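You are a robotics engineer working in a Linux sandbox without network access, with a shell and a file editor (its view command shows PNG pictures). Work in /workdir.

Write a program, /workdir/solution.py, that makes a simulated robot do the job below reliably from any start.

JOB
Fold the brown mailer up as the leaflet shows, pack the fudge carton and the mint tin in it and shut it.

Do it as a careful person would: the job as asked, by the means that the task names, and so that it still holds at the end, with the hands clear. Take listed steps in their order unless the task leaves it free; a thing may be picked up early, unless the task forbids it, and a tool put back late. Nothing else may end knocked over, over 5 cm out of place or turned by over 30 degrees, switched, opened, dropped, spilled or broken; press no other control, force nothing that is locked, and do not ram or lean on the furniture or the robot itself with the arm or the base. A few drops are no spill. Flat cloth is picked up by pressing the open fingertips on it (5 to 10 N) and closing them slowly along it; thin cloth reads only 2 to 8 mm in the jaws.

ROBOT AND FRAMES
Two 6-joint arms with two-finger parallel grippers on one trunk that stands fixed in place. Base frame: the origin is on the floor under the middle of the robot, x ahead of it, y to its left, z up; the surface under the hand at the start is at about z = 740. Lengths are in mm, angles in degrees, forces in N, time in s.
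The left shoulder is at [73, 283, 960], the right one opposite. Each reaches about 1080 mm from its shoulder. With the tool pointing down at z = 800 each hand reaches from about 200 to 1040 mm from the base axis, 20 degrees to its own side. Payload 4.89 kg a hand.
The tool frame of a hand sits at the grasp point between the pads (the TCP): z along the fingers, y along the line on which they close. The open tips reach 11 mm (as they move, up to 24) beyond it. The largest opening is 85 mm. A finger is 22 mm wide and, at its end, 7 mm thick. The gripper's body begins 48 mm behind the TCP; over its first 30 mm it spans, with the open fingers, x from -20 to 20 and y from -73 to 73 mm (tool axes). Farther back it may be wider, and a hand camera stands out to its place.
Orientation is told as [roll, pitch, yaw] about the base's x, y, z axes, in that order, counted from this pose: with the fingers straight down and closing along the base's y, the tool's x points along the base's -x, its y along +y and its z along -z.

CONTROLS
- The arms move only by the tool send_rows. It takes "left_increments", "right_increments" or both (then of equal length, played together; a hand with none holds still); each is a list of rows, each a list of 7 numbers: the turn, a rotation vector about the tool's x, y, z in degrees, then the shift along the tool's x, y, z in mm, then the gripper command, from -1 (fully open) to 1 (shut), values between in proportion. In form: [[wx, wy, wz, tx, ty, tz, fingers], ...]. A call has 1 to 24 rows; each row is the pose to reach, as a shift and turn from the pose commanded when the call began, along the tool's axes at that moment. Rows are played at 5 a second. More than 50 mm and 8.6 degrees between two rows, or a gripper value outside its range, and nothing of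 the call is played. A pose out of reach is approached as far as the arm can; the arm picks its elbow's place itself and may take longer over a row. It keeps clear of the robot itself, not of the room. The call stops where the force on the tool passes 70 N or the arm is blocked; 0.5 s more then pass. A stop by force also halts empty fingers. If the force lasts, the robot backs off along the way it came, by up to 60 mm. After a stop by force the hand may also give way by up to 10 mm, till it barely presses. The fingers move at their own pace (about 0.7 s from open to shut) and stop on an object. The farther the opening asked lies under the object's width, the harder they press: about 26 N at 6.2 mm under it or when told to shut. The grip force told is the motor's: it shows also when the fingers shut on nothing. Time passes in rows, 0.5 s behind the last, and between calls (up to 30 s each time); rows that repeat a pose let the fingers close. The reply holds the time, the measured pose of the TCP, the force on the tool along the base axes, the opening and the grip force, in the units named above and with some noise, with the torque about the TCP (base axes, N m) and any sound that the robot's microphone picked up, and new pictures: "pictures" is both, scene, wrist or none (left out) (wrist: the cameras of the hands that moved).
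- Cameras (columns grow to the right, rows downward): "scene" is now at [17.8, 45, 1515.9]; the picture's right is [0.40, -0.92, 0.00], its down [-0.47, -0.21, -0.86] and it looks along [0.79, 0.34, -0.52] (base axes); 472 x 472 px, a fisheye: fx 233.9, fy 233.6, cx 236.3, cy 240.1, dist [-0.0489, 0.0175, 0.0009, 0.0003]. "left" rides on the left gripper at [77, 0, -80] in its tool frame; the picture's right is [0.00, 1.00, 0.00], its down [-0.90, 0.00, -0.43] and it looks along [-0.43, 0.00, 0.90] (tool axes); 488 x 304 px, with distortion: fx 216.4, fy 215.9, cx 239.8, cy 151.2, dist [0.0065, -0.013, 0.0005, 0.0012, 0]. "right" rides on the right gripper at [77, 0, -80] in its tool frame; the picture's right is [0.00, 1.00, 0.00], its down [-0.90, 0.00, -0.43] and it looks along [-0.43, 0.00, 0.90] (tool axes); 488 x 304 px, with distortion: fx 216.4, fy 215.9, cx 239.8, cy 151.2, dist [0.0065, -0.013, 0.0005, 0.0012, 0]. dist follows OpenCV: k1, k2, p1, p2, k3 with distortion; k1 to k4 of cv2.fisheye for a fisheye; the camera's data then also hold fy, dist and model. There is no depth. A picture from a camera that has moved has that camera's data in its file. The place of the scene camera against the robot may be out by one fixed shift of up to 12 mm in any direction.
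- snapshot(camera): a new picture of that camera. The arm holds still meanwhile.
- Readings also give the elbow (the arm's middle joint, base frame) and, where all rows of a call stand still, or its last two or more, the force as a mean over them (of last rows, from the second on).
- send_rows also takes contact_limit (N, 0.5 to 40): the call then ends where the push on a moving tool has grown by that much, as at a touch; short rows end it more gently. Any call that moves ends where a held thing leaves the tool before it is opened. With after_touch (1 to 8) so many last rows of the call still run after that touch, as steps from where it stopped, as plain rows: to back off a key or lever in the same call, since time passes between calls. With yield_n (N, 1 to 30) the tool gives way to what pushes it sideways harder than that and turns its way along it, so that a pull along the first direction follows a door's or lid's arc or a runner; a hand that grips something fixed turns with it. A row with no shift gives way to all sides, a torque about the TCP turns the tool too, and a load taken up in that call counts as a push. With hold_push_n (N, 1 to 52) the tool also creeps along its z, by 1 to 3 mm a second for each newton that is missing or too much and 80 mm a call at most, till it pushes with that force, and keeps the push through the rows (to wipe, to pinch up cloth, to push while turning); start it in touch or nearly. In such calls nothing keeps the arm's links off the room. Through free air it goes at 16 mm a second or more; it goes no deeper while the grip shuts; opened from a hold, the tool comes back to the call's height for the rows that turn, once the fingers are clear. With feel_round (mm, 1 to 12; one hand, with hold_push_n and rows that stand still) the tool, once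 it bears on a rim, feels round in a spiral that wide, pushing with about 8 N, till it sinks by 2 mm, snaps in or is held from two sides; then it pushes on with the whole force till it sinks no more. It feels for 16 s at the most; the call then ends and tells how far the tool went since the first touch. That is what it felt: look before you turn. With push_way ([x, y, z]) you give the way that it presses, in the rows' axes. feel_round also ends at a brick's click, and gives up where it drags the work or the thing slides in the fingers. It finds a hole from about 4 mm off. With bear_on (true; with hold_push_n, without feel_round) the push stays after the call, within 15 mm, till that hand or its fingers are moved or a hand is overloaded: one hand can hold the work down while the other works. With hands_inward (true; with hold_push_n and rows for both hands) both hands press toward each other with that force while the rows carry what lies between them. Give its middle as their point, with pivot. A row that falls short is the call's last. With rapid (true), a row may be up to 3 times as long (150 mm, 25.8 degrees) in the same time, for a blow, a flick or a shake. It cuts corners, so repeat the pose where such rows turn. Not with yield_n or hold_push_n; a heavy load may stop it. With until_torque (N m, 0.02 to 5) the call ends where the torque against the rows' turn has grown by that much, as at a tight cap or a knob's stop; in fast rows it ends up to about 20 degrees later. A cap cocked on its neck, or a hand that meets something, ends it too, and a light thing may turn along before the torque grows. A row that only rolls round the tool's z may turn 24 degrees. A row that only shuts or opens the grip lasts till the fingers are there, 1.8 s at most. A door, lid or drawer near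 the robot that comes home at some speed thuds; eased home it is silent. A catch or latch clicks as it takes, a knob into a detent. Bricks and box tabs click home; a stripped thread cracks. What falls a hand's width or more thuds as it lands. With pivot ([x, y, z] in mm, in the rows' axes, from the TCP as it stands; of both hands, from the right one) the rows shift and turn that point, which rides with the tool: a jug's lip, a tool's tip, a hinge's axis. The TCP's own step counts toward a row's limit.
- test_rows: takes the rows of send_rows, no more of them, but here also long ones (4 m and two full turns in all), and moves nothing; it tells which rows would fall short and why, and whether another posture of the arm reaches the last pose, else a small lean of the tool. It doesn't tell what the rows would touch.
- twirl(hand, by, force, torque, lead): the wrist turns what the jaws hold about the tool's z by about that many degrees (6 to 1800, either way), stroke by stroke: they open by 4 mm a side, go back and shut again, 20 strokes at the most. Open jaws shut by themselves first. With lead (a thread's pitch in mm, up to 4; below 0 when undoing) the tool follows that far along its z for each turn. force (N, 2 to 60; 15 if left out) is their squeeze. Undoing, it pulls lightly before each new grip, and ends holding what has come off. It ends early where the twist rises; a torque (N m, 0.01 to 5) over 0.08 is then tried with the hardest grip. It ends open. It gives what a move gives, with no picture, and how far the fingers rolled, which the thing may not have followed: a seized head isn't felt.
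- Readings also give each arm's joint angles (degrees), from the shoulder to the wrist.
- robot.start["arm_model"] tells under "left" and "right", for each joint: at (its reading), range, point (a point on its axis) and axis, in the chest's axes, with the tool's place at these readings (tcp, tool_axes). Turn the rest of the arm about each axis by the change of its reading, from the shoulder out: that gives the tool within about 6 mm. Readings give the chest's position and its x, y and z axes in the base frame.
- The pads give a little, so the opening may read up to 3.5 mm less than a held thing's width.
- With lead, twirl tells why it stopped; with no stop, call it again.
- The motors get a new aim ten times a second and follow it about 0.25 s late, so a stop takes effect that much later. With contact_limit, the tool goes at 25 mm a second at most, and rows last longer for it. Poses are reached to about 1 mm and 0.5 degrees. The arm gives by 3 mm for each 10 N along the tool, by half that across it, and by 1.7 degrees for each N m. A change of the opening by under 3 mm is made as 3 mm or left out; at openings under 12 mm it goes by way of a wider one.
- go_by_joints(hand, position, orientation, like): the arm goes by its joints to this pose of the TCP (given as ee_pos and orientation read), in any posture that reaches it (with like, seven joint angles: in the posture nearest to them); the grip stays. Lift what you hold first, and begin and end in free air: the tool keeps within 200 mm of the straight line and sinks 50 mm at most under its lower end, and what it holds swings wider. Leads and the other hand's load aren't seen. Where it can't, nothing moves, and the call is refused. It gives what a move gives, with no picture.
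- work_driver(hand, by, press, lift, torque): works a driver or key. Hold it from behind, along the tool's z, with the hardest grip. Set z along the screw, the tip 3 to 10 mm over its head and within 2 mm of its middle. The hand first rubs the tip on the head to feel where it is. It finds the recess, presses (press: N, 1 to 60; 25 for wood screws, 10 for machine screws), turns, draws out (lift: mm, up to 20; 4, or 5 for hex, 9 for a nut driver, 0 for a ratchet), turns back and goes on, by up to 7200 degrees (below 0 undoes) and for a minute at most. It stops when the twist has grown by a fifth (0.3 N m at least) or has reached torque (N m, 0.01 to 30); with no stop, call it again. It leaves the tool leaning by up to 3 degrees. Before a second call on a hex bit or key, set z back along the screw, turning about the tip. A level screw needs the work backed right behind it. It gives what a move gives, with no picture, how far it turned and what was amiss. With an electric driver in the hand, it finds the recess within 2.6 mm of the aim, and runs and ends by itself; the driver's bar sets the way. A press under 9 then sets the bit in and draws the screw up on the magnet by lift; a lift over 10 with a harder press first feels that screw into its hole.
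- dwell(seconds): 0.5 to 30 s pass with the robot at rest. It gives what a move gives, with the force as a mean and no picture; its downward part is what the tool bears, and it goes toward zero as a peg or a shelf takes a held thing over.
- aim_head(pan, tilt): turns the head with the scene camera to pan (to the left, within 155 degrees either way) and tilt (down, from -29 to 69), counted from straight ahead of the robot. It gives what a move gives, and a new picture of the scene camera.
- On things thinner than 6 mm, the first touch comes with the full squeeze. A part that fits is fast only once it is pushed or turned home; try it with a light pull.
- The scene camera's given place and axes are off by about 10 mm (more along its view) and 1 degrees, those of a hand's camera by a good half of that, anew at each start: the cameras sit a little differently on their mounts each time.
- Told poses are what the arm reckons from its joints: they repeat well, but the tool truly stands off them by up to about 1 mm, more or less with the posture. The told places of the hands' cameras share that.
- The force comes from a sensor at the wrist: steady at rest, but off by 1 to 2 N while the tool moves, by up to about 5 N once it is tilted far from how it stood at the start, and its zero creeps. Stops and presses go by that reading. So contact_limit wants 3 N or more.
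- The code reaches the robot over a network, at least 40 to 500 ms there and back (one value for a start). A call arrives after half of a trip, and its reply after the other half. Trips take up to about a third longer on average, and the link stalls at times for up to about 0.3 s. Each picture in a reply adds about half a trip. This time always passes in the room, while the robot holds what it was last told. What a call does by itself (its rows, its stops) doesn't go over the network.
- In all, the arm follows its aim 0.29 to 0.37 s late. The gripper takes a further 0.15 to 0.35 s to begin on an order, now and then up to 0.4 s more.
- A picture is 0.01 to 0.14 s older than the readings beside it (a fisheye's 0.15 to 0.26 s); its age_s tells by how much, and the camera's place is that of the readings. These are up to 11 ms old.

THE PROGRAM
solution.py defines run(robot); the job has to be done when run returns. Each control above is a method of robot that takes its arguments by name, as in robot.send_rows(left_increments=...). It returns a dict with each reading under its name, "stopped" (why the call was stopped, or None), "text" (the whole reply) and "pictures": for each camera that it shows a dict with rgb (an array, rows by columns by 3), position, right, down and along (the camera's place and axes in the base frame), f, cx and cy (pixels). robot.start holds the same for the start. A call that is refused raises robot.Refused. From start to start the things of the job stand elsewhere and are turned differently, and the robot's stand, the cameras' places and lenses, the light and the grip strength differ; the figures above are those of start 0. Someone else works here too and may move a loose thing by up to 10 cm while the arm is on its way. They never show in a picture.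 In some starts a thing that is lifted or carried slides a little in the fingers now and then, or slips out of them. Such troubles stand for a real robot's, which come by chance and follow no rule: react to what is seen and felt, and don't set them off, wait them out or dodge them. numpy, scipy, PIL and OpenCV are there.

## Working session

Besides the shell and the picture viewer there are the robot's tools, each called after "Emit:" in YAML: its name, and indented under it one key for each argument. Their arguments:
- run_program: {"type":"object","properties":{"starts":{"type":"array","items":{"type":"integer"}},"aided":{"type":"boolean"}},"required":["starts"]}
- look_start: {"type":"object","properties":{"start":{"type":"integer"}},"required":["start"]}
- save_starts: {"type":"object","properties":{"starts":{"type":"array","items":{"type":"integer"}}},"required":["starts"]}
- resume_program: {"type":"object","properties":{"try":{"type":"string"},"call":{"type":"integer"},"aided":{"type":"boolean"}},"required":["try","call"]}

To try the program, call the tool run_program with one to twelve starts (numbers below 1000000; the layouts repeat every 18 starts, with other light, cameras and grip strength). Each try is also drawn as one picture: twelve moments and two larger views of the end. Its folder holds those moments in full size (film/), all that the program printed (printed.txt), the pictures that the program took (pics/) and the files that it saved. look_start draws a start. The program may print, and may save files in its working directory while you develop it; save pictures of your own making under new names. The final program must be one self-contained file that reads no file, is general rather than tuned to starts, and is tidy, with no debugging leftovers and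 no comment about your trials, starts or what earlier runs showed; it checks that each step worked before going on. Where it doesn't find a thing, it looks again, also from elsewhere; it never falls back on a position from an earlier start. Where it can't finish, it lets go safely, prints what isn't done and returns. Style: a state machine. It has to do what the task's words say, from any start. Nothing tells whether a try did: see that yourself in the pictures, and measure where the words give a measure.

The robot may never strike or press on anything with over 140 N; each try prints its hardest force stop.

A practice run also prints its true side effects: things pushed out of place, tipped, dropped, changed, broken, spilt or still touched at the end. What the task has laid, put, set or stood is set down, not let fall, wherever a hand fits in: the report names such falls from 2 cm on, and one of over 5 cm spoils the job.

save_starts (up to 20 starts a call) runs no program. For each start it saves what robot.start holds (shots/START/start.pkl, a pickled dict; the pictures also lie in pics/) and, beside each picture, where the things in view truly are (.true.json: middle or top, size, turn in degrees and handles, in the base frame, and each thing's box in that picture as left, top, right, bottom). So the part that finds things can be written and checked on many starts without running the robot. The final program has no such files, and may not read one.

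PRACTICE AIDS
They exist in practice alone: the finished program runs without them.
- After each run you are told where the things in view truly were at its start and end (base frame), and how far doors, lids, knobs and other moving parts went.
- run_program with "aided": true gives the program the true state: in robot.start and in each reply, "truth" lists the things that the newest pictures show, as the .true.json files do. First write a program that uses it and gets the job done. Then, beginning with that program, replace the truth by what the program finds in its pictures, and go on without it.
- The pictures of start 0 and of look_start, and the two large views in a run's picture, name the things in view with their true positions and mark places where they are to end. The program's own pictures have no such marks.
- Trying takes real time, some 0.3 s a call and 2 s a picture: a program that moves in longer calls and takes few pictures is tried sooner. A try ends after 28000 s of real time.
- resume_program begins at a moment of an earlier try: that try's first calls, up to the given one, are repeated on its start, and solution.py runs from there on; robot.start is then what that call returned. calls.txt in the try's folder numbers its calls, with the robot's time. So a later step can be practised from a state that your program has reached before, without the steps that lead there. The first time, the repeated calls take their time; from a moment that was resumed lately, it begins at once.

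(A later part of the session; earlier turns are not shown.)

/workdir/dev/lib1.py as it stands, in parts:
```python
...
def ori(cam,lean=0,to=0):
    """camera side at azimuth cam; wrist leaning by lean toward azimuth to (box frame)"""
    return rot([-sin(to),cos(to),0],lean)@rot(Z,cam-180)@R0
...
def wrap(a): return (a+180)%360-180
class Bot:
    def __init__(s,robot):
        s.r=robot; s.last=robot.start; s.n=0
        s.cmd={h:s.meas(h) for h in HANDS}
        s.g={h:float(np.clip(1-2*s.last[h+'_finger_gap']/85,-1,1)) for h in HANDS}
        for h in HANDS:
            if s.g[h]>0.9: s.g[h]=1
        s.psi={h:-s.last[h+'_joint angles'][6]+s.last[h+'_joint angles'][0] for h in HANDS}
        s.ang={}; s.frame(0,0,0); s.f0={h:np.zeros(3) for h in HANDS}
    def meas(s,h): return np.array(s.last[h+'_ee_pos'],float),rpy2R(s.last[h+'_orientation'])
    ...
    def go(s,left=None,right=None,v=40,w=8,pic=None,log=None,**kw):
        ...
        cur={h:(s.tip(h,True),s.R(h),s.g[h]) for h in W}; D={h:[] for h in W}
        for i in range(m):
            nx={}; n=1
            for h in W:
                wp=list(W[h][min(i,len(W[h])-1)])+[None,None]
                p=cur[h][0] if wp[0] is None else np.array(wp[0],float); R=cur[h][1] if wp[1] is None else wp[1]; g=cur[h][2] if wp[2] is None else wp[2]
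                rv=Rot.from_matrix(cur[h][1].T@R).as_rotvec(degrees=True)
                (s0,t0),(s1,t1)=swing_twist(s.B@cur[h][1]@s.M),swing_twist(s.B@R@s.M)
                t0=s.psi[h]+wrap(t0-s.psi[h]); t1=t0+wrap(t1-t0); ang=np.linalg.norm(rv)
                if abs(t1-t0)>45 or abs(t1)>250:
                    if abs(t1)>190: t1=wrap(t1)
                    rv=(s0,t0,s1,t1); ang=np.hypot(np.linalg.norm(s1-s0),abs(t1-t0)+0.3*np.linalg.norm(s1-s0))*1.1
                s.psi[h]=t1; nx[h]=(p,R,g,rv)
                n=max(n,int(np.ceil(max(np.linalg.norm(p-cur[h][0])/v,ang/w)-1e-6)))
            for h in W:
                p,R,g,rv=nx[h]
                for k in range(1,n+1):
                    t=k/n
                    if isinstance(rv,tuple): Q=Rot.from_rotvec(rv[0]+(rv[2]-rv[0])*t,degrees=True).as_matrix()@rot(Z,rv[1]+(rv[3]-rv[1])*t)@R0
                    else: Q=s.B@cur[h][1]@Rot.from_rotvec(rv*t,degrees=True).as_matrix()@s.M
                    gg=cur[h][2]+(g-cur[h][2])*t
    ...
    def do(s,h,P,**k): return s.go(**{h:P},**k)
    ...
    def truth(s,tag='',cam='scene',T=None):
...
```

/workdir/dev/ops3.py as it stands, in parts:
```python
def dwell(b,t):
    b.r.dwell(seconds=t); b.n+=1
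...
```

```bash
cd /workdir/dev; cat ops4.py ops5.py e15.py; cat off.py; cat t.py; cat mk
```

```text
def fix_pose(a=88,x=-36,lean=18,r=28):
    """pinch on the front wall, leaning away from the side that is worked on"""
    p,R=pinch_pose(V(x,-54,1.4),-90,a,r,180)
    return (p,rot(D(-Y,a+90),0)@rot(X,90-a)@ori(180,lean,180))
def ear_pose(sy,wall,e,R,r=35,up=18,give=1):
    u=V(0,sy,0); w=wall+give*0.33*(8.4+0.42*e)*cos(e)*up/r*(e>0)
    d=D(u,w); n=D(u,w+90); along=X*cos(e)+n*sin(e); out=X*sin(e)-n*cos(e)
    return (V(84.9,54*sy,1.4)+d*up+along*r+out*1.4-nose(R,out),R)
def ear(b,h,sy,wall,over=157,give=1):
    R=ori(-90,45,-18*(sy>0)); p,_=ear_pose(sy,wall,-22,R,38)
    b.do(h,[(p+V(45,0,60),R,1),(p+V(30,0,5),),(p,)],v=25)
    b.do(h,[ear_pose(sy,wall,e,R,r,give=give) for e,r in((0,38),(20,38),(40,38),(60,38),(80,36),(100,32),(120,32),(135,34),(over,36))]+[(None,)],v=10,log='ear'); dwell(b,5); b.truth()
    b.do(h,[ear_pose(sy,wall,e,R,r,give=give) for e,r in((135,34),(120,32),(100,32),(80,36),(60,38))]+[([150,sy*10,70],)],v=15); b.truth('rest')
def back_ear_pinch(w,s=27,v=32):
    return (V(85.5,54,1.4)+D(Y,w)*v+D(Y,w+90)*s,rot(X,w-70)@ori(-90))
def restore(b,h,w):
    p,R=back_ear_pinch(w)
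    b.do(h,[(p-R[:,2]*80,R,G(36)),(p,),(None,None,1),(None,),(None,)],v=15,log='ear pinched'); b.truth()
    b.do(h,[back_ear_pinch(a) for a in((w+92)/2,92)]+[(None,)],v=5,w=3,log='92'); b.truth()
    b.do(h,[(None,None,G(30)),(None,),(None,),(b.tip(h,True)+Z*70,)]); b.truth('restored')
def rolled(pose,a):
    Q=rot(Y,-a); H=V(-88.2,0,0)
    return (H+Q@(pose[0]-H),Q@pose[1])
def on_inner(ow,t,lean,r=42,y=8):
    R=ori(180,lean,0); p,n=chain(ow,t,r)
    return (p+Y*y-nose(R,n)*V(1,0,1),R)
def side_up(b,F,K):
    R=ori(180,45,0)
    b.go(**{F:rolled(fix_pose(),5),K:([270,8,80],R,1)}); b.do(K,[([235,8,12],),([206,8,8],),(None,)],v=12,log='under'); b.truth()
    b.go(**{F:[fix_pose(),(None,)],K:[([200,8,24],),(None,)]},v=5,w=2,log='lifted'); b.truth()
    for P in(((14,32,45),(22,45,45)),((35,56,45),(50,64,42)),((66,70,25),(82,72,12)),((91,90,5),(84,112,5))):
        b.do(K,[on_inner(*a) for a in P]+[(None,)],v=8,w=5,log=str(P[-1])); b.truth()
    dwell(b,4)
    b.do(K,[on_inner(*a) for a in((82,62,12),(66,54,25),(52,46,35))]+[([200,8,110],)],v=12,w=5); b.truth('rest')

def hand_over(b,new,old,a=87):
    """in the frame in which the new holder is at -x"""
    p,R=fix_pose(a)
    b.do(new,[(p-R[:,2]*110,R,G(40)),(None,)]); b.sync(new)
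    b.do(new,[opened((p,R),40),(p,R,1),(None,),(None,)],v=20,log='taken')
    p,R=b.tip(old,True),b.R(old)
    b.do(old,[opened((p,R),40),(None,),(None,),opened((p-R[:,2]*110,R),40)],v=25); b.truth('handed over')
def roll(b,h):
    b.do(h,[outer_tip(200,110,57,85),outer_tip(170,56,57,85),(None,)]); b.sync(h); b.zero(h)
    b.do(h,[outer_tip(88.2+53*cos(a)+1.4*sin(a),1.4+53*sin(a)-1.4*cos(a),57,85) for a in(36,52,64,76,84,90)]+[(None,)],v=8,log='upright',pic='wrist'); b.truth()
    for P in(((55,57,68),(55,57,52),(55,40,50)),((55,25,50),(53,10,49)),((45,3,46),(34,0,39)),((26,0,28),(22,0,18),(22,0,18),(22,0,10))):
        b.do(h,[outer_tip(89.6,*p) for p in P]+[(None,),(None,)],v=5,w=4,log=str(P[-1]),pic='wrist'); b.truth()
def seat(b,h):
    b.do(h,[([84.8,15,26],ori(-90,20,-90)),([84.8,34,25],ori(-90,40,-90)),(None,)],v=4,w=4,log='tilted'); b.zero(h)
    for z in(10,1):
        b.do(h,[([84.8,34,z],),(None,),(None,)],v=2,log='z%d'%z,pic='wrist'); b.truth()
    for g in(4,14,4,14,4,20):
        if 'click' in b.last['text']: break
        b.do(h,[(None,None,G(g)),(None,),(None,),(None,)],log='gap %d'%g,pic='wrist'); b.truth()
    b.do(h,[(None,None,G(25)),(None,),(None,),(None,),(b.tip(h,True)+V(0,-40,90),)],log='off',pic='wrist'); b.truth()
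LID=V(0,54.6,60.4)
def tool(w,y):
    """w: from the tip to the wrist; y: the line of closing"""
    z=-unit(w); y=unit(y-z*(z@y)); return np.column_stack([np.cross(y,z),y,z])
def wing_axes(phi,a):
    n=D(Y,phi+90); return X*cos(a)+n*sin(a),D(Y,phi),X*sin(a)-n*cos(a)
def wing_pinch(phi,a,gam=35):
    es,el,out=wing_axes(phi,a)
    return (LID+X*77+es*22+el*60,tool(es*cos(gam)+el*sin(gam),-out))
def wing_push(phi,a,s=28,l=78):
    es,el,out=wing_axes(phi,a); R=ori(0,28,0)
    return (LID+X*77+es*s+el*l+out*1.4-nose(R,X),R)
MX=np.diag([-1.,1,1]); MY=np.diag([1.,-1,1])
def flip(P): return [tuple([None if p[0] is None else MX@V(*p[0])]+([None if p[1] is None else MX@p[1]@MY] if len(p)>1 else [])+list(p[2:])) for p in P]
def both(b,P,**k): return b.go(right=P,left=flip(P),**k)
def flap_pinch(phi,f,x=30,r=24):
    return (LID+X*x+D(Y,phi)*104.6+D(Y,phi+f)*r,tool(D(Y,phi+f),D(Y,phi+f+90)))
def flap_push(phi,f,r=34):
    n=D(Y,phi+f-90); R=ori(-90,25,-90)
    return (LID+D(Y,phi)*104.6+D(Y,phi+f)*r+n*1.4-nose(R,D(Y,160)),R)
def prebend(b,phi):
    L,K='left','right'
    p,R=flap_pinch(phi,0)
    b.do(K,[(p-R[:,2]*90+V(0,-40,30),ori(0),G(60)),(p-R[:,2]*60,R),(None,)]); b.sync(K)
    b.do(K,[opened((p,R),60),(p,R,1),(None,),(None,)],v=20,log='flap'); b.truth()
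    b.do(K,[flap_pinch(*a) for a in((phi-4,30),(phi-8,60),(phi-12,85),(phi-14,108))]+[(None,)],log='flap bent'); b.truth()
    b.do(K,[flap_pinch(*a) for a in((phi-8,85),(phi,60))]+[opened(flap_pinch(phi,60),40),(None,),(None,),opened(flap_pinch(phi,60,r=110),40)]); b.truth('rest')
def wings(b,phi):
    p,R=wing_pinch(phi,0)
    both(b,[(p-R[:,2]*70+V(30,-60,60),R,G(60)),(p-R[:,2]*70,R),(None,)]); b.sync('left'); b.sync('right')
    both(b,[opened((p,R),60),(p,R,1),(None,),(None,)],v=20,log='wings'); b.truth()
    both(b,[wing_pinch(phi,a) for a in(20,40,60,75,90)]+[(None,)],log='wings bent'); dwell(b,3); b.truth()
    p,R=wing_pinch(phi,54)
    both(b,[wing_pinch(phi,72),(p,R),opened((p,R),30),(None,),(None,),opened((p-R[:,2]*70,R),30)]); b.truth('rest')
def guide(b,phi):
    p,R=wing_push(phi,45)
    both(b,[(p+V(70,-30,20),R,1),(p+V(25,0,0),),(None,)]); b.sync('left'); b.sync('right')
    for P in(((phi,60),(phi+5,80),(phi+15,96)),((100,97),(115,97)),((125,97),(135,96)),((146,94),)):
        both(b,[wing_push(*a) for a in P]+[(None,)],v=8,log=str(P[-1])); b.truth()
    dwell(b,4)
    p,R=wing_push(146,94); both(b,[(p+V(15,0,3),),(p+V(60,0,60),)],v=15,pic='both'); b.truth('wings in')
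def tuck(b,phi):
    L,K='left','right'; R=ori(90)
    b.do(L,[([-130,30,170],ori(135)),([0,85,150],R,-1),([0,75,40],),([0,67.5,40],),(None,)],v=30)
    p,R=flap_push(phi,55)
    b.do(K,[([110,-110,160],ori(-45,25,-45)),(p+V(0,-25,25),R),(None,)]); b.sync(K); b.zero(K); b.zero(L)
    for P in(((phi,60),(146,85)),((147,100),(148,110)),((154,110),(159,106))):
        b.do(K,[flap_push(*a) for a in P]+[(None,)],v=5,log=str(P[-1]),pic='wrist'); b.truth()
    p=b.tip(K,True); b.do(K,[(p+V(0,-15,5),),(p+V(0,-15,70),)],v=12); b.truth('let go')
    b.do(K,[([0,-30,125],ori(-90,20,-90)),([0,-36,80],),([0,-40,62],),(None,)],v=8,log='pressed'); b.truth()
    dwell(b,8); b.do(K,([0,-60,150],),pic='both'); b.truth('end'); b.do(L,[([0,80,45],),([0,85,160],)]); dwell(b,10); b.truth('end')
def run(robot):
    b=Bot(robot); b.frame(617,-59,-90); L,K='left','right'
    if FAKE(b): b.mirror(-1); b.do(K,fix_pose()+(1,)); b.do(L,([84.8,-6,91],ori(-90,40,-90),G(25))); b.mirror(1)
    b.ang=dict(FW=88,BW=89,L=-19,RFE=90,RBE=90,ROW=90,RWT=85,RIW=95,LFE=90,LBE=90,LOW=90,LWT=85,LIW=95)
    b.do(L,[([-85,-22,100],ori(-90,10,-90),G(40)),(None,)]); b.sync(L)
    b.do(L,[([-85,-15,36],),(None,None,G(3)),(None,),(None,)],v=20,log='wall')
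    p,R=b.tip(K,True),b.R(K); b.do(K,[opened((p,R),40),(None,),(None,),opened((p-R[:,2]*130,R),40)],v=25); b.truth()
    b.ang['TF']=None; prebend(b,70); b.ang['TF']=60
    b.do(L,[(None,None,G(40)),(None,),(None,),([-85,-27,100],),([-170,-40,190],)]); retrue(b)
    b.ang['LLW']=b.ang['RLW']=None; wings(b,70)
    b.ang['L']=None; guide(b,70); b.ang.update(L=54,LLW=88,RLW=88,TF=None)
    tuck(b,143)
import sys,pickle,kin,numpy as np,cv2
from scipy.spatial import cKDTree
s=int(sys.argv[1]) if len(sys.argv)>1 else 0
G={}; exec(open('/workdir/solution.py').read(),G)
PT={}
for n,(_,_,_,P) in G['PANELS'].items():
    P=np.array(P,np.float32); g=np.stack(np.meshgrid(*[np.linspace(P[:,i].min(),P[:,i].max(),int(np.ptp(P[:,i])/4)+2) for i in(0,1)]),-1).reshape(-1,2)
    PT[n]=np.c_[g,np.zeros(len(g))][[cv2.pointPolygonTest(P,(float(x),float(y)),True)>-.1 for x,y in g]]
bots=[]; init=G['Bot'].__init__
def ini(b,r): init(b,r); bots.append(b)
G['Bot'].__init__=ini
def obst(p,l,S):
    b=bots[0]; T=G['placed'](b.ang); T={n:T[n] for n in T if abs(T[n][0][2,2]-1)>.01 or T[n][1][2]>3}
    if not T: return []
    Q=np.vstack([PT[n]@R.T+t for n,(R,t) in T.items()])@b.B.T+b.o; N=np.concatenate([[n]*len(PT[n]) for n in T])
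    m=(l!='pad')&(l!='back'); d,i=cKDTree(Q).query(p[m]); k=d.argmin()
    return [(d[k]+6,f'{l[m][k]}-{N[i[k]]}+6')]
f=kin.Fake(pickle.load(open(f'/workdir/shots/{s}/start.pkl','rb')),obst); G['run'](f); print('worst',f.worst,'t',round(f.t),{h:q.round() for h,q in f.q.items()})
if len(sys.argv)>2:
    for n,P,g,q in f.trace:
        if int(sys.argv[2])<=n<=int(sys.argv[3]): print(n,*[f"{h[0]} {P[h][0].round()} {q[h].round()}" for h in P])
def run(robot):
    b=Bot(robot); b.frame(617,0,0)
    for h,y in(('left',200),('right',-200)):
        for c in(180,90,10,-90,-10):
            b.do(h,([0,y,200],ori(c))); print(h,c,round(b.psi[h]),np.round(b.last[h+'_joint angles']))
#!/bin/bash
cd /workdir/dev; cat "$@" > ../solution.py; python3 -m py_compile ../solution.py
```

```bash
cd /workdir/dev; cat kin.py; cat cam.py; cat mont.py; cat e14.py; ls ../runs/029_start0 ../runs/029_start0/pics | head -80
```

```text
import numpy as np,pickle
from scipy.spatial.transform import Rotation as Rot
from scipy.spatial import cKDTree
S0=pickle.load(open('/workdir/shots/0/start.pkl','rb')); AM=S0['arm_model']; CH=np.array([0,0,960.])
J=[0,1,3,4,5,6]
def fk(h,q):
    m=AM[h]; R=np.eye(3); t=np.zeros(3); P=[];A=[]
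    for j in range(7):
        p=np.array(m['point'][j]); a=np.array(m['axis'][j]); P.append(R@p+t+CH);A.append(R@a)
        if j==2: continue
        Q=Rot.from_rotvec(a/np.linalg.norm(a)*(q[j]-m['at'][j]),degrees=True).as_matrix()
        t=R@(p-Q@p)+t; R=R@Q
    return R@np.array(m['tcp'])+t+CH,R@np.array(m['tool_axes']).T,np.array(P),np.array(A)
def ik(h,q,p,R):
    q=np.array(q,float)
    for _ in range(30):
        t,Q,P,A=fk(h,q); e=np.r_[p-t,300*Rot.from_matrix(R@Q.T).as_rotvec()]
        if np.abs(e).max()<.2: break
        Jm=np.array([np.r_[np.cross(A[j],t-P[j]),300*A[j]] for j in J]).T
        d=np.degrees(np.linalg.solve(Jm.T@Jm+20*np.eye(6),Jm.T@e)); q[J]+=d*min(1,15/np.abs(d).max())
    return q,np.abs(e).max()
def boxpts(x,y,d,st=5):
    g=[np.linspace(a,b,max(2,int(abs(b-a)/st)+1)) for a,b in(x,y,d)]
    G=np.stack(np.meshgrid(*g,indexing='ij'),-1); m=np.ones(G.shape[:3],bool); m[1:-1,1:-1,1:-1]=0
    return G[m]
def tipz(gap): return np.sqrt(57.15**2-(gap/2-4.9)**2)-43.0+9.8
_c={}
def handpts(gap):
    """points in the tool frame (origin TCP), and labels"""
    k=round(gap)
    if k in _c: return _c[k]
    w=k/2; tz=tipz(k); L=[]
    def add(n,P,z0): P=P.copy(); P[:,2]=z0-P[:,2]; L.append((n,P))
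    for s in(1,-1):
        P=boxpts((-11,11),(s*w,s*(w+6.6)),(0,37),3); c=(np.abs(P[:,0])>10)&(P[:,2]<1); P[c,0]*=.88;P[c,2]=1.3; add('pad',P,tz)
        add('back',boxpts((-7.5,7.5),(s*(w+6.6),s*(w+13.3)),(7,42),4),tz)
        f=k/85; a=np.array([w+26,tz-51]); b=np.array([55+7*f,23.7-88-24*f]); c=np.array([w+7.7,tz-44.5]); d=np.array([12.7,23.7-101.5])
        for p,q,hx,r,n in((a,b,13.5,6,'link'),(c,d,18,6,'knuckle'),(a,c,13.5,6,'link')):
            P=np.array([[x,s*(u[0]+r*np.cos(t)),u[1]+r*np.sin(t)] for u in np.linspace(p,q,10) for x in(-hx,0,hx) for t in np.arange(6)*np.pi/3]); L.append((n,P))
    add('palm',boxpts((-15,15),(-22,22),(88,125),7),23.7); add('palm',boxpts((-19,19),(-44,44),(105,125),8),23.7)
    add('body',np.array([[39*np.cos(t),39*np.sin(t),d] for t in np.arange(24)*np.pi/12 for d in range(122,311,10)],float),23.7)
    add('cam',boxpts((62,97),(-16,16),(102,140),8),23.7); add('cam',boxpts((39,62),(-6,6),(125,150),8),23.7); add('box',boxpts((-58,-37),(-20,20),(108,150),8),23.7)
    _c[k]=(np.vstack([p for n,p in L]),np.concatenate([[n]*len(p) for n,p in L])); return _c[k]
def armspheres(h,q):
    t,R,P,A=fk(h,q); S=[]
    def seg(a,b,r):
        for u in np.linspace(a,b,max(2,int(np.linalg.norm(b-a)/20))): S.append(np.r_[u,r])
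    seg(P[6]-R[:,2]*100,P[5],42); seg(P[5]-A[5]*np.sign((P[6]-P[5])@A[5])*20,P[4],44); d=(P[4]-P[5])/np.linalg.norm(P[4]-P[5])
    seg(P[4],P[4]+d*20,44); seg(P[4],P[3],45); seg(P[3],P[3]-d*130,62); seg(P[3]-d*131,P[1],60)
    return np.array(S)
class Fake:
    """kinematic stand-in for the robot: reports clearances and joint limits"""
    class Refused(Exception): pass
    def __init__(s,start,obst=None):
        s.start=start; s.q={h:np.array(start[h+'_joint angles'],float) for h in('left','right')}; s.obst=obst
        R0=np.diag([-1.,1,-1]); s.R0=R0
        s.P={h:(np.array(start[h+'_ee_pos'],float),Rot.from_euler('xyz',start[h+'_orientation'],degrees=True).as_matrix()@R0) for h in s.q}
        s.gap={h:start[h+'_finger_gap'] for h in s.q}; s.n=0; s.trace=[]; s.t=0; s.say=True; s.worst=(1e9,)
    def reply(s):
        r={'stopped':None,'text':'','pictures':{},'truth':[],'time':s.t}
        for h in s.q:
            r[h+'_ee_pos']=s.P[h][0].tolist(); r[h+'_orientation']=Rot.from_matrix(s.P[h][1]@s.R0.T).as_euler('xyz',degrees=True).tolist()
            r[h+'_contact_force']=[0,0,0]; r[h+'_finger_gap']=s.gap[h]; r[h+'_joint angles']=s.q[h].tolist(); r[h+'_grasp_force']=0
        return r
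    def snapshot(s,**k): return s.reply()
    aim_head=dwell=snapshot
    def pts(s,h): P,l=handpts(s.gap[h]); return P@s.P[h][1].T+s.P[h][0],l
    def check(s):
        (a,la),(b,lb)=s.pts('left'),s.pts('right'); A,B=armspheres('left',s.q['left']),armspheres('right',s.q['right'])
        d,i=cKDTree(a).query(b); k=d.argmin(); c=[(d[k],f'{la[i[k]]}-{lb[k]}')]
        c.append(((cKDTree(a).query(B[:,:3])[0]-B[:,3]).min(),'Lhand-Rarm')); c.append(((cKDTree(b).query(A[:,:3])[0]-A[:,3]).min(),'Rhand-Larm'))
        c.append(((np.linalg.norm(A[:,None,:3]-B[None,:,:3],axis=2)-A[:,None,3]-B[None,:,3]).min(),'arm-arm'))
        for n,p,l,S in(('L',a,la,A),('R',b,lb,B)):
            m=(l!='pad')&(l!='back'); k=p[m,2].argmin(); c.append((p[m,2][k]-740+10,f'{n}{l[m][k]}-table+10')); c.append(((S[:,2]-S[:,3]).min()-740,n+'arm-table'))
            if s.obst: c+= [(d,n+t) for d,t in s.obst(p,l,S)]
        return min(c)
    def send_rows(s,left_increments=None,right_increments=None,contact_limit=None,**k):
        W={h:np.array(x) for h,x in(('left',left_increments),('right',right_increments)) if x is not None}
        s.n+=1; P0=dict(s.P); worst=(1e9,''); msg=set(); N=len(next(iter(W.values()))); assert N<=24; s.t+=N*.2+.9
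        for i in range(N):
            for h,x in W.items():
                p,R=P0[h][0]+P0[h][1]@x[i,3:6],P0[h][1]@Rot.from_rotvec(x[i,:3],degrees=True).as_matrix()
                assert np.linalg.norm(p-s.P[h][0])<=50 and np.degrees(Rot.from_matrix(R@s.P[h][1].T).magnitude())<=8.6,'row too long'
                s.P[h]=(p,R); s.gap[h]=85*(1-x[i,6])/2; s.q[h],e=ik(h,s.q[h],p,R)
                if e>1: msg.add(h+' unreachable')
                for j in J:
                    lo,hi=AM[h]['range'][j]
                    if not lo+4<s.q[h][j]<hi-4: msg.add(f'{h} j{j} limit')
                if not 14<abs(s.q[h][5])<166: msg.add(h+' near singular')
            worst=min(worst,s.check()); s.trace.append((s.n,dict(s.P),dict(s.gap),{h:s.q[h].copy() for h in s.q}))
            if contact_limit and min(s.pts(h)[0][:,2].min() for h in W)<743.5: break
        s.worst=min(s.worst,worst+(s.n,))
        if s.say and(worst[0]<15 or msg): print(f'   CHECK call {s.n}: {worst[0]:.0f} {worst[1]}',*msg)
        return s.reply()
import json,numpy as np,cv2
def load(p):
    d=json.load(open(p+'.json')); d['rgb']=cv2.imread(p+'.png')[:,:,::-1]
    for k in('position','right','down','along','dist'): d[k]=np.array(d[k],float)
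    return d
def project(c,P):
    P=np.asarray(P,float); d=P-c['position']
    x,y,z=d@c['right'],d@c['down'],d@c['along']
    k=c['dist']
    if c['model']=='fisheye':
        r=np.hypot(x,y)+1e-9; t=np.arctan2(r,z); td=t*(1+k[0]*t**2+k[1]*t**4+k[2]*t**6+k[3]*t**8)
        u,v=x/r*td,y/r*td
    else:
        z=np.maximum(z,1e-3); a,b=np.clip(x/z,-2,2),np.clip(y/z,-2,2); r2=a*a+b*b; f=1+k[0]*r2+k[1]*r2**2
        u=a*f+2*k[2]*a*b+k[3]*(r2+2*a*a); v=b*f+k[2]*(r2+2*b*b)+2*k[3]*a*b
    return np.stack([u*c['f']+c['cx'],v*c['fy']+c['cy']],-1)
def ray(c,uv):
    uv=np.asarray(uv,float).reshape(-1,1,2); K=np.array([[c['f'],0,c['cx']],[0,c['fy'],c['cy']],[0,0,1]])
    n=(cv2.fisheye.undistortPoints(uv,K,c['dist']) if c['model']=='fisheye' else cv2.undistortPoints(uv,K,c['dist'])).reshape(-1,2)
    d=n[:,:1]*c['right']+n[:,1:]*c['down']+c['along']; return d/np.linalg.norm(d,axis=1,keepdims=True)
def onz(c,uv,z):
    d=ray(c,uv); return c['position']+d*((z-c['position'][2])/d[:,2:])
def tri(cs,uvs):
    A=np.zeros((3,3));b=np.zeros(3)
    for c,uv in zip(cs,uvs):
        d=ray(c,uv)[0];M=np.eye(3)-np.outer(d,d);A+=M;b+=M@c['position']
    return np.linalg.solve(A,b)
def rect(c,o,ex,ey,w,h,s):
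    X,Y=np.meshgrid(np.arange(int(w*s))/s,np.arange(int(h*s))/s)
    uv=project(c,np.array(o)+X[...,None]*np.array(ex)+Y[...,None]*np.array(ey)).astype(np.float32)
    return cv2.remap(np.ascontiguousarray(c['rgb']),uv[...,0],uv[...,1],cv2.INTER_CUBIC)
import sys,cv2,numpy as np
out=sys.argv[1]; cols=int(sys.argv[2]); sc=float(sys.argv[3]); fs=sys.argv[4:]
ims=[cv2.imread(f) for f in fs]
ims=[cv2.resize(i,None,fx=sc,fy=sc,interpolation=cv2.INTER_CUBIC if sc>1 else cv2.INTER_AREA) for i in ims]
h=max(i.shape[0] for i in ims); w=max(i.shape[1] for i in ims)
rows=(len(ims)+cols-1)//cols
W=np.zeros((h*rows,w*cols,3),np.uint8)
for k,i in enumerate(ims):
    y,x=h*(k//cols),w*(k%cols); W[y:y+i.shape[0],x:x+i.shape[1]]=i
    cv2.putText(W,fs[k].split('/')[-1][:-4],(x+3,y+14),0,0.45,(0,255,255),1)
cv2.imwrite(out,W)
def run(robot):
    b=Bot(robot); b.frame(617,-59,-90); F,K='right','left'
    if FAKE(b): b.do(K,fix_pose()+(1,)); b.do(F,([84.8,-6,83],ori(-90,40,-90),G(25)))
    b.ang=dict(FW=88,BW=88,L=-20,RFE=90,RBE=90,ROW=90,RWT=85,RIW=95)
    b.do(F,([130,-40,170],ori(-45,20,0)))
    b.mirror(-1); b.ang=dict(FW=88,BW=88,L=-20,LFE=90,LBE=90,LOW=90,LWT=85,LIW=95)
    hand_over(b,F,K)
    b.do(K,[([220,0,200],ori(-90,20,0),1),(None,)]); b.sync(K)
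    b.ang['RFE']=None; ear(b,K,-1,87,give=0); b.ang['RFE']=88
    b.ang['RBE']=None; ear(b,K,1,87,give=0); b.ang['RBE']=88
    side_up(b,F,K)
    b.do(K,[([230,0,150],),([230,0,150],ori(-90,40,0),-1)])
    roll(b,K); seat(b,K)
../runs/029_start0:
calls.txt
film
film.png
pics
printed.txt
solution.py

../runs/029_start0/pics:
183_scene.json
183_scene.png
188_scene.json
188_scene.png
194_scene.json
194_scene.png
196_scene.json
196_scene.png
200_scene.json
200_scene.png
202_scene.json
202_scene.png
205_scene.json
205_scene.png
207_scene.json
207_scene.png
209_scene.json
209_scene.png
211_scene.json
211_scene.png
213_scene.json
213_scene.png
215_scene.json
215_scene.png
218_scene.json
218_scene.png
221_left.json
221_left.png
222_scene.json
222_scene.png
223_left.json
223_left.png
224_scene.json
224_scene.png
225_left.json
225_left.png
226_scene.json
226_scene.png
227_left.json
227_left.png
228_scene.json
228_scene.png
229_left.json
229_left.png
230_scene.json
230_scene.png
232_left.json
232_left.png
233_scene.json
233_scene.png
234_left.json
234_left.png
235_scene.json
235_scene.png
236_left.json
236_left.png
237_scene.json
237_scene.png
238_left.json
238_left.png
239_scene.json
239_scene.png
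240_left.json
240_left.png
241_scene.json
241_scene.png
242_left.json
242_left.png
243_scene.json
243_scene.png
244_left.json
```

View /workdir/start0/pics/000_scene.png

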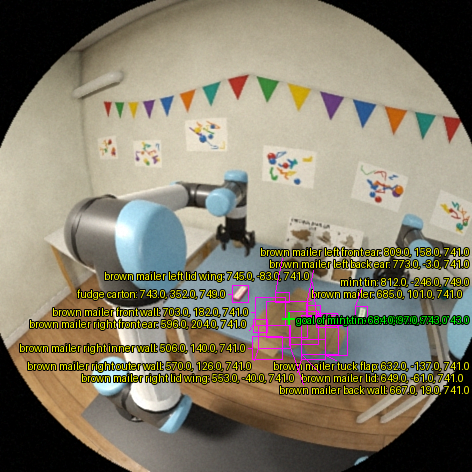

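```bash
cd /workdir/dev; python3 - <<'E'
import kin,numpy as np
for h in('left','right'):
    print(h,kin.AM[h]['range'],kin.AM[h]['at']); print(np.round(kin.AM[h]['axis'],2).tolist()); print(np.round(kin.AM[h]['point']).tolist())
E
ls ../runs/029_start0/film; tail -5 ../runs/029_start0/calls.txt; tail -30 ../runs/029_start0/printed.txt
```

```text
left [[-170.0, 170.0], [-95.0, 112.0], [0.0, 0.0], [2.0, 164.0], [-66.0, 273.0], [-170.0, 170.0], [-175.0, 175.0]] [-5.47, 14.59, 0.0, 87.24, 101.85, 90.01, -5.53]
[[0.0, 0.0, -1.0], [-0.1, 1.0, 0.0], [0.0, 0.0, 0.0], [-0.1, 1.0, 0.0], [0.1, -1.0, 0.0], [1.0, 0.1, 0.0], [-0.0, -0.0, 1.0]]
[[60.0, 420.0, 0.0], [73.0, 283.0, 0.0], [73.0, 283.0, 0.0], [167.0, 423.0, 411.0], [549.0, 460.0, 331.0], [561.0, 333.0, 331.0], [661.0, 343.0, 231.0]]
right [[-170.0, 170.0], [-95.0, 112.0], [0.0, 0.0], [2.0, 164.0], [-66.0, 273.0], [-170.0, 170.0], [-175.0, 175.0]] [2.82, 24.41, 0.0, 80.01, 104.4, 90.0, 2.82]
[[0.0, 0.0, 1.0], [-0.05, 1.0, 0.0], [0.0, 0.0, 0.0], [-0.05, 1.0, 0.0], [0.05, -1.0, 0.0], [-1.0, -0.05, 0.0], [-0.0, -0.0, -1.0]]
[[60.0, -420.0, 0.0], [53.0, -282.0, 0.0], [53.0, -282.0, 0.0], [235.0, -404.0, 387.0], [614.0, -386.0, 289.0], [608.0, -259.0, 289.0], [708.0, -254.0, 189.0]]
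00_223s.png
01_254s.png
02_283s.png
03_298s.png
04_310s.png
05_318s.png
06_339s.png
07_347s.png
08_360s.png
09_365s.png
10_372s.png
11_378s.png
206 371.8 s snapshot
207 373.8 s send_rows
208 373.9 s snapshot
209 377.9 s send_rows
210 378.1 s snapshot
  TRUTH rest (array([1., 0., 2.]), 0.0, 0) BW=89 FW=88 LFE=90 LOW=48 L=-19 RBE=90 RFE=90 RIW=99 ROW=90 RWT=80
[37] upright L tip[67.4  1.  89.9] cmd[66.5  0.  90. ] F[ 1.4  0.8 -1. ] gap 85.3  
  TRUTH  (array([0., 0., 2.]), 0.0, 0) BW=89 FW=88 LBE=90 LFE=90 LOW=89 LWT=55 L=-19 RFE=90 RIW=99 ROW=90 RWT=80
[39] (55, 40, 50) L tip[70.8  0.6 70.7] cmd[70.4  0.  71.1] F[ 1.   0.9 -0.8] gap 49.3  
  TRUTH  (array([0., 0., 3.]), 0.0, 1) BW=89 FW=89 LBE=90 LFE=90 LOW=90 LWT=58 L=-19 RFE=90 RIW=99 ROW=90 RWT=80
[41] (53, 10, 49) L tip[65.9  1.  57.7] cmd[65.5  0.  57.3] F[ 0.5  1.3 -0.2] gap 49.3  
  TRUTH  (array([1., 0., 2.]), 0.0, 0) BW=89 FW=88 LBE=90 LFE=90 LIW=5 LOW=90 LWT=86 L=-19 RBE=90 RFE=90 RIW=99 ROW=90 RWT=80
[43] (34, 0, 39) L tip[70.6  1.  35.5] cmd[70.1  0.  34. ] F[1.1 3.  2.4] gap 38.9  
  TRUTH  (array([0., 0., 2.]), 0.0, 0) BW=89 FW=88 LBE=90 LFE=90 LIW=29 LOW=90 LWT=100 L=-19 RBE=90 RFE=90 RIW=99 ROW=90 RWT=80
[45] (22, 0, 10) L tip[81.5  1.3 26.9] cmd[84.6  0.  22. ] F[-6.5  0.6  9.6] gap 20.5  
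  TRUTH  (array([1., 0., 2.]), 0.0, 0) BW=89 FW=88 LBE=89 LFE=89 LIW=65 LOW=89 LWT=96 L=-19 RBE=90 RFE=90 RIW=99 ROW=90 RWT=80
[47] tilted L tip[80.9 31.5 30.1] cmd[84.8 34.  25. ] F[-7.5 -9.   9.1] gap 13.3  
[48] z10 L tip[82.7 33.1 15.7] cmd[84.8 34.  10. ] F[5.4 4.4 3.3] gap 11.5  
  TRUTH  (array([-1.,  6.,  2.]), -2.0, 0) BW=89 FW=87 LBE=90 LFE=90 LOW=90 L=-19 RFE=90 RIW=99 ROW=90 RWT=80
[50] z1 L tip[82.4 32.7 14.8] cmd[84.8 34.   1. ] F[ 7.6  4.1 20.7] gap 11.5  
  TRUTH  (array([-1.,  6.,  2.]), -2.0, 0) BW=89 FW=87 LBE=90 LFE=90 LOW=90 L=-19 RFE=90 RIW=99 ROW=90 RWT=80
[52] gap 4 L tip[83.1 32.4 13.7] cmd[84.8 34.   1. ] F[ 7.9  5.4 20.7] gap 10.4  
  TRUTH  (array([-1.,  6.,  3.]), -2.0, 1) BW=89 FW=87 LBE=90 LFE=90 LOW=90 L=-19 RFE=90 RIW=99 ROW=90 RWT=80
[54] gap 14 L tip[82.6 29.5 14.1] cmd[84.8 34.   1. ] F[ 8.2  9.2 -8.5] gap 14.0  
  TRUTH  (array([-0.,  1.,  2.]), -1.0, 0) BW=89 FW=88 LBE=90 LFE=90 LOW=90 L=-19 RFE=90 RIW=99 ROW=90 RWT=80
[56] gap 4 L tip[84.3 29.4 14. ] cmd[84.8 34.   1. ] F[11.2 10.4 -9.7] gap 9.7  
  TRUTH  (array([-1.,  1.,  2.]), -1.0, 0) BW=89 FW=88 LBE=90 LFE=90 LOW=90 L=-19 RFE=90 RIW=99 ROW=90 RWT=80
[58] gap 14 L tip[83.  29.3 14.2] cmd[84.8 34.   1. ] F[  8.6  10.2 -10.3] gap 13.7  
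  TRUTH  (array([-0.,  1.,  2.]), -1.0, 0) BW=89 FW=88 LBE=90 LFE=90 LOW=90 L=-19 RFE=90 RIW=99 ROW=90 RWT=80
[60] gap 4 L tip[83.5 29.2 14.2] cmd[84.8 34.   1. ] F[12.  11.  -9.2] gap 9.7  
  TRUTH  (array([-1.,  1.,  3.]), -1.0, 1) BW=89 FW=89 LBE=90 LFE=90 LOW=90 L=-19 RFE=90 RIW=99 ROW=90 RWT=80
[62] gap 20 L tip[83.5 30.8 12.6] cmd[84.8 34.   1. ] F[ 8.1  0.  15.9] gap 19.4  
  TRUTH  (array([-1.,  2.,  3.]), -1.0, 1) BW=89 FW=88 LBE=90 LFE=90 LOW=90 L=-19 RFE=90 RIW=99 ROW=90 RWT=80
[64] off L tip[85.4 -5.6 90.6] cmd[84.8 -6.  91. ] F[  8.3  10.6 -10.6] gap 24.5  
  TRUTH  (array([0., 0., 3.]), 0.0, 1) BW=89 FW=89 LBE=90 LFE=90 LIW=88 LOW=90 LWT=92 L=-19 RFE=90 RIW=99 ROW=90 RWT=80
```

View /workdir/runs/029_start0/film.png

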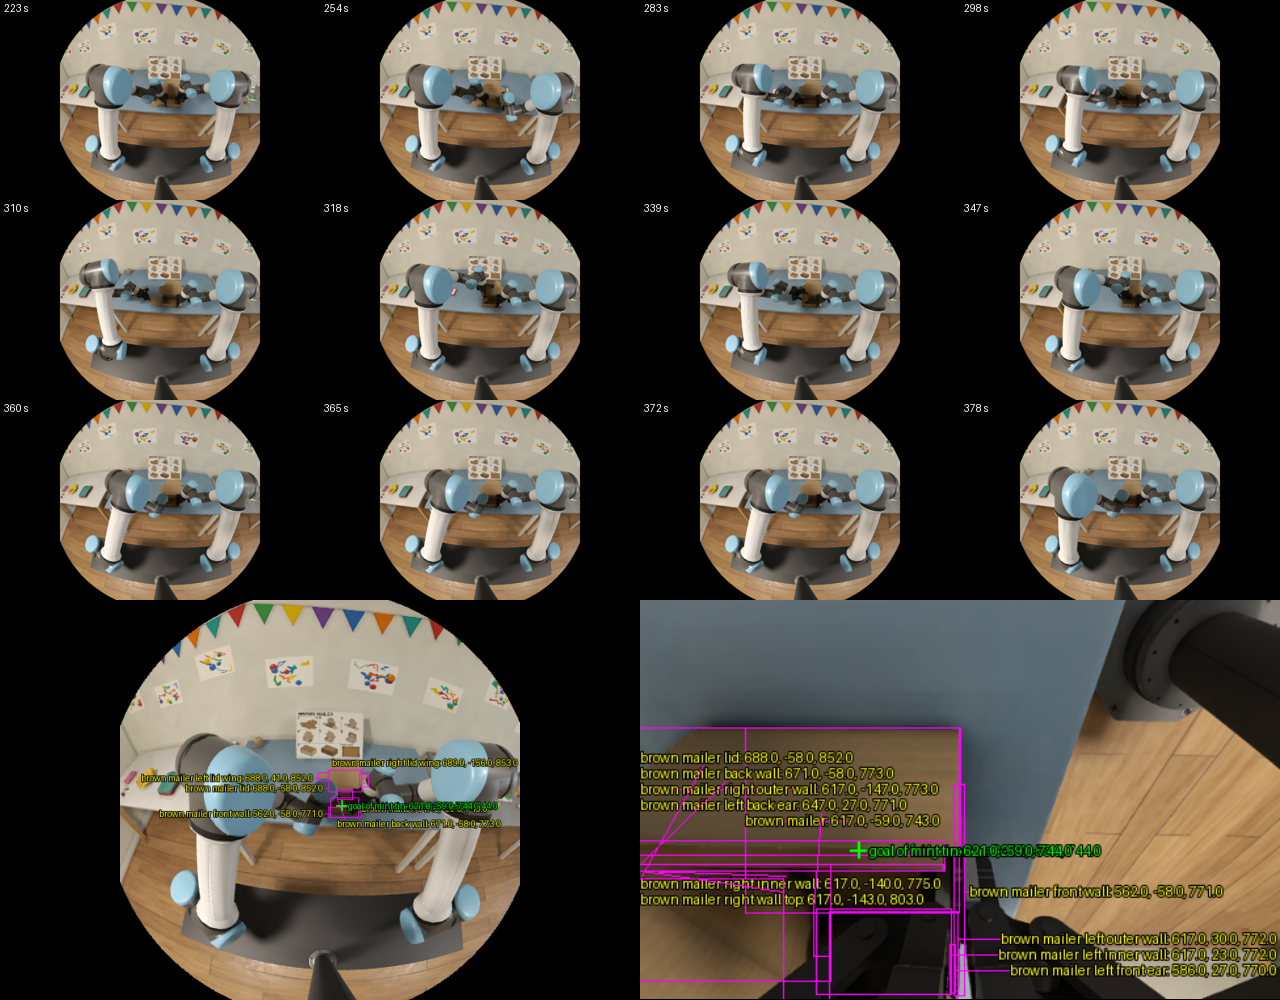

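```bash
cd /workdir/dev; python3 - <<'E'
s=open('lib1.py').read()
s=s.replace("""        s.psi={h:-s.last[h+'_joint angles'][6]+s.last[h+'_joint angles'][0] for h in HANDS}
""","")
s=s.replace("""                t0=s.psi[h]+wrap(t0-s.psi[h]); t1=t0+wrap(t1-t0); ang=np.linalg.norm(rv)
                if abs(t1-t0)>45 or abs(t1)>250:
                    if abs(t1)>190: t1=wrap(t1)
""","""                c=-25 if h=='left' else 25
                t0=c+wrap(t0-c); t1=c+wrap(t1-c); ang=np.linalg.norm(rv)
                if abs(t1-t0)>45:
""")
s=s.replace("s.psi[h]=t1; nx","nx")
open('lib1.py','w').write(s)
E
./mk lib1.py model.py ops.py ops2.py ops3.py ops4.py ops5.py e15.py; python3 off.py 0
```

```text
   CHECK call 3: 11 Rknuckle-FW+6
   CHECK call 4: 11 Rknuckle-FW+6
  step  5
  step  7
   CHECK call 8: 13 palm-box
  step  8
  step rest 9
  step  12
  step  14
  step rest 15
  step  17
  step  18
  step  19
  step  20
  step wings in 22
  step  25
  step  26
  step  27
   CHECK call 26: 9 Rhand-Larm
  step let go 28
   CHECK call 27: -14 Rhand-Larm
  step  29
   CHECK call 28: -7 Rhand-Larm
  step end 31
   CHECK call 29: -2 Rhand-Larm
  step end 33
worst (np.float64(-14.266097693335663), 'Rhand-Larm', 27) t 83 {'left': array([  27.,   47.,    0.,   58.,  105.,   90., -153.]), 'right': array([ 27.,  18.,   0., 112., 148.,  99.,  26.])}
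```

```bash
cd /workdir/dev; python3 - <<'E'
s=open('ops5.py').read()
s=s.replace("""L,K='left','right'; R=ori(90)
    b.do(L,[([-130,30,170],ori(135)),([0,85,150],R,-1),([0,75,40],),([0,67.5,40],),(None,)],v=30)""","""L,K='left','right'; R=ori(90,18,180)
    b.do(L,[([-130,30,170],ori(135)),([-30,90,150],R,-1),([0,78,34],),([0,67.5,34],),(None,)],v=30)""")
s=s.replace("""    b.do(K,[([0,-30,125],ori(-90,20,-90)),""","""    b.do(L,[([0,80,34],),([-30,90,150],),([-200,60,170],)])
    b.do(K,[([0,-30,125],ori(-90,20,-90)),""")
s=s.replace("b.truth('end'); b.do(L,[([0,80,45],),([0,85,160],)]); dwell(b,10)","b.truth('end'); dwell(b,10)")
open('ops5.py','w').write(s)
E
./mk lib1.py model.py ops.py ops2.py ops3.py ops4.py ops5.py e15.py; python3 off.py 0 | grep -v step
```

```text
   CHECK call 3: 11 Rknuckle-FW+6
   CHECK call 4: 11 Rknuckle-FW+6
   CHECK call 8: 13 palm-box
   CHECK call 21: 7 Lknuckle-L+6
   CHECK call 22: 7 Lknuckle-L+6
   CHECK call 23: 7 Lknuckle-L+6
   CHECK call 24: 7 Lknuckle-L+6
   CHECK call 25: 7 Lknuckle-L+6
   CHECK call 26: 7 Lknuckle-L+6
   CHECK call 27: 13 Lknuckle-L+6 left j6 limit
   CHECK call 28: 10 Rknuckle-L+6
worst (np.float64(6.828292804964117), 'Lknuckle-L+6', 21) t 84 {'left': array([   6.,   27.,    0.,   92.,  121.,   72., -174.]), 'right': array([ 27.,  18.,   0., 112., 148.,  99.,  26.])}
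```

```bash
cd /workdir/dev; sed -i 's/(\[-30,90,150\],),(\[-200,60,170\],)\])/([-30,90,150],),([-200,60,170],ori(150))])/' ops5.py; ./mk lib1.py model.py ops.py ops2.py ops3.py ops4.py ops5.py e15.py; python3 off.py 0 | tail -3
```

```text
  step end 32
  step end 33
worst (np.float64(6.828292804964117), 'Lknuckle-L+6', 21) t 86 {'left': array([  13.,   30.,    0.,   86.,  115.,   90., -107.]), 'right': array([ 27.,  18.,   0., 112., 148.,  99.,  26.])}
```

Emit:
resume_program:
  try: "029_start0"
  call: 210
  aided: true

```text
start 0: the program ran to its end; ended at 489 s after 51 calls; force stops 0; side effects: none; picture: runs/030_start0/film.png
truly, at the start (base frame, mm): brown mailer middle [685.0, 101.0, 741.0], turned 168.0 degrees; fudge carton middle [743.0, 352.0, 749.0], turned 175.0 degrees; brown mailer inside top [684.0, 97.0, 743.0], turned 168.0 degrees; mint tin middle [812.0, -246.0, 749.0], turned 172.0 degrees; brown mailer tuck flap middle [632.0, -137.0, 741.0], turned to -0.0 degrees (shut 90.0, open 0.0); brown mailer left lid wing middle [745.0, -83.0, 741.0], turned to 0.0 degrees (shut 90.0, open 0.0); brown mailer lid middle [649.0, -61.0, 741.0], turned to -0.0 degrees (shut 90.0, open 0.0); brown mailer right front ear middle [596.0, 204.0, 741.0], turned to -0.0 degrees (shut 90.0, open 0.0); brown mailer front wall middle [703.0, 182.0, 741.0], turned to 0.0 degrees (shut 90.0, open 0.0); brown mailer left back ear middle [773.0, -3.0, 741.0], turned to 0.0 degrees (shut 90.0, open 0.0); brown mailer right lid wing middle [553.0, -40.0, 741.0], turned to 0.0 degrees (shut 90.0, open 0.0); brown mailer back wall middle [667.0, 19.0, 741.0], turned to -0.0 degrees (shut 90.0, open 0.0); brown mailer right outer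 wall middle [570.0, 126.0, 741.0], turned to -0.0 degrees (shut 90.0, open 0.0); brown mailer left front ear middle [809.0, 158.0, 741.0], turned to -0.0 degrees (shut 90.0, open 0.0); brown mailer right wall top middle [538.0, 133.0, 741.0], turned to -0.0 degrees (shut 90.0, open 0.0); brown mailer right inner wall middle [506.0, 140.0, 741.0], turned to -0.0 degrees (shut 90.0, open 0.0)
truly, at the end (base frame, mm): brown mailer middle [552.0, -64.0, 741.0], turned -83.0 degrees; fudge carton middle [743.0, 352.0, 749.0], turned 175.0 degrees; brown mailer inside top [556.0, -64.0, 743.0], turned -83.0 degrees; mint tin middle [812.0, -246.0, 749.0], turned 172.0 degrees; brown mailer tuck flap middle [615.0, -57.0, 922.0], turned to 54.1 degrees (shut 90.0, open 0.0); brown mailer lid middle [618.0, -56.0, 851.0], turned to -15.7 degrees (shut 90.0, open 0.0); brown mailer left lid wing middle [590.0, 30.0, 856.0], turned to 55.3 degrees (shut 90.0, open 0.0); brown mailer right lid wing middle [612.0, -147.0, 856.0], turned to 54.7 degrees (shut 90.0, open 0.0); brown mailer left wall top middle [542.0, 20.0, 800.0], turned to 90.7 degrees (shut 90.0, open 0.0); brown mailer right wall top middle [562.0, -149.0, 801.0], turned to 80.4 degrees (shut 90.0, open 0.0); brown mailer front wall middle [498.0, -71.0, 771.0], turned to 89.5 degrees (shut 90.0, open 0.0); brown mailer back wall middle [605.0, -58.0, 771.0], turned to 90.9 degrees (shut 90.0, open 0.0); brown mailer left inner wall middle [542.0, 16.0, 771.0], turned to 88.6 degrees (shut 90.0, open 0.0); brown mailer left outer wall middle [541.0, 24.0, 771.0], turned to 89.5 degrees (shut 90.0, open 0.0); brown mailer right inner wall middle [562.0, -145.0, 773.0], turned to 98.8 degrees (shut 90.0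, open 0.0); brown mailer right outer wall middle [562.0, -152.0, 771.0], turned to 89.6 degrees (shut 90.0, open 0.0)
truly, parts that move: brown mailer tuck flap turns from 90 (shut) to 0 (open) degrees: -0 at the start, -0 to 105.7 on the way, 54.1 at the end; brown mailer left lid wing turns from 90 (shut) to 0 (open) degrees: 0 at the start, 0 to 101.2 on the way, 55.3 at the end; brown mailer lid turns from 90 (shut) to 0 (open) degrees: -0 at the start, -28.9 to -0 on the way, -15.7 at the end; brown mailer right front ear turns from 90 (shut) to 0 (open) degrees: -0 at the start, -0 to 89.5 on the way, 89.5 at the end; brown mailer front wall turns from 90 (shut) to 0 (open) degrees: 0 at the start, 0 to 89.5 on the way, 89.5 at the end; brown mailer left back ear turns from 90 (shut) to 0 (open) degrees: 0 at the start, -3.1 to 157.1 on the way, 89.5 at the end; brown mailer right lid wing turns from 90 (shut) to 0 (open) degrees: 0 at the start, -0.1 to 100.8 on the way, 54.7 at the end; brown mailer back wall turns from 90 (shut) to 0 (open) degrees: -0 at the start, -0 to 91 on the way, 90.9 at the end
 133.5] F[-1.9 -0.5  1.2] gap 0.0 R tip[ 84.3  33.5 134.2] cmd[ 83.6  33.5 133.5] F[3.7 0.9 0.3] gap 0.0  
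  TRUTH  (array([ -0., -13.,   1.]), 0.0, 0) LBE=90 LIW=89 LLW=101 LOW=90 LWT=91 L=-12 RBE=90 RIW=99 RLW=101 ROW=90 RWT=80 TF=54
[25] (115, 97) L tip[-83.5  -3.6 112.5] cmd[-83.1  -3.7 112.2] F[-0.6 -0.4  0.8] gap 0.0 R tip[ 84.2  -4.1 112.8] cmd[ 83.1  -3.7 112.2] F[ 1.3  0.5 -0.1] gap 0.0  
  TRUTH  (array([ -0., -27.,   1.]), 0.0, 0) LBE=90 LIW=89 LLW=98 LOW=90 LWT=91 L=-10 RBE=90 RIW=99 RLW=96 ROW=90 RWT=80 TF=54
[27] (135, 96) L tip[-83.6 -19.9  89.2] cmd[-83.6 -20.3  88.7] F[ 0.6 -0.6  0.7] gap 0.0 R tip[ 84.6 -20.6  89.5] cmd[ 83.6 -20.3  88.7] F[ 1.1  1.  -0.7] gap 0.0  
  TRUTH  (array([ -1., -28.,   1.]), 0.0, 0) LBE=90 LFE=90 LIW=89 LLW=71 LOW=90 LWT=91 RBE=90 RFE=90 RIW=99 RLW=68 ROW=90 RWT=80
[29] (146, 94) L tip[-84.7 -25.7  73.8] cmd[-84.6 -25.7  73.8] F[ 1.5 -0.4  0.8] gap 0.0 R tip[ 85.2 -25.8  73.4] cmd[ 84.6 -25.7  73.8] F[ 0.1 -0.1 -1.1] gap 0.0  
  TRUTH  (array([ -1., -32.,   2.]), 0.0, 0) LBE=90 LFE=90 LIW=89 LLW=68 LOW=90 LWT=91 RBE=90 RFE=90 RIW=99 RLW=66 ROW=90 RWT=80
  TRUTH wings in (array([ -0., -35.,   1.]), 0.0, 0) LFE=90 LIW=89 LLW=56 LOW=90 LWT=91 L=-17 RFE=90 RIW=99 RLW=55 ROW=90 RWT=80 TF=54
[36] (146, 85) R tip[  0.4 -62.7  88.4] cmd[ -0.  -62.8  88.1] F[-0.7  0.2 -0.3] gap 0.0  
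  TRUTH  (array([  5., -64.,   1.]), 7.0, 0) BW=91 FW=90 LFE=90 LIW=89 LLW=55 LOW=90 LWT=91 L=-16 RIW=99 RLW=55 RWT=80 TF=54
[38] (148, 110) R tip[ -0.5 -50.7  78.3] cmd[ -0.  -50.8  77.6] F[-0.4  0.4  0.6] gap 0.0  
  TRUTH  (array([  5., -64.,   1.]), 7.0, 0) BW=91 FW=90 LFE=90 LIW=89 LLW=55 LOW=90 LWT=91 L=-16 RIW=99 RLW=55 RWT=80 TF=54
[40] (159, 106) R tip[ -0.2 -56.3  59.3] cmd[ -0.  -55.6  58.9] F[-0.8  1.1  0.6] gap 0.0  
  TRUTH  (array([  5., -64.,   1.]), 7.0, 0) BW=91 FW=90 LFE=90 LIW=89 LLW=55 LOW=90 LWT=91 L=-16 RFE=90 RIW=99 ROW=90 RWT=80
  TRUTH let go (array([  5., -64.,   1.]), 7.0, 0) BW=91 FW=90 LFE=90 LIW=89 LLW=55 LOW=90 LWT=91 L=-16 RIW=99 RLW=55 RWT=80 TF=54
[45] pressed R tip[ -0.3 -40.   62.4] cmd[ -0. -40.  62.] F[-0.5  0.7  0.5] gap 0.0  
  TRUTH  (array([  5., -64.,   1.]), 7.0, 0) BW=91 FW=90 LIW=89 LLW=55 LOW=90 LWT=91 L=-16 RIW=99 RLW=55 ROW=90 RWT=80 TF=54
  TRUTH end (array([  5., -64.,   1.]), 7.0, 0) BW=91 FW=90 LIW=89 LLW=55 LOW=90 LWT=91 L=-16 RIW=99 RLW=55 ROW=90 RWT=80 TF=54
  TRUTH end (array([  5., -64.,   1.]), 7.0, 0) BW=91 FW=90 LIW=89 LLW=55 LOW=90 LWT=91 L=-16 RIW=99 RLW=55 ROW=90 RWT=80 TF=54
```

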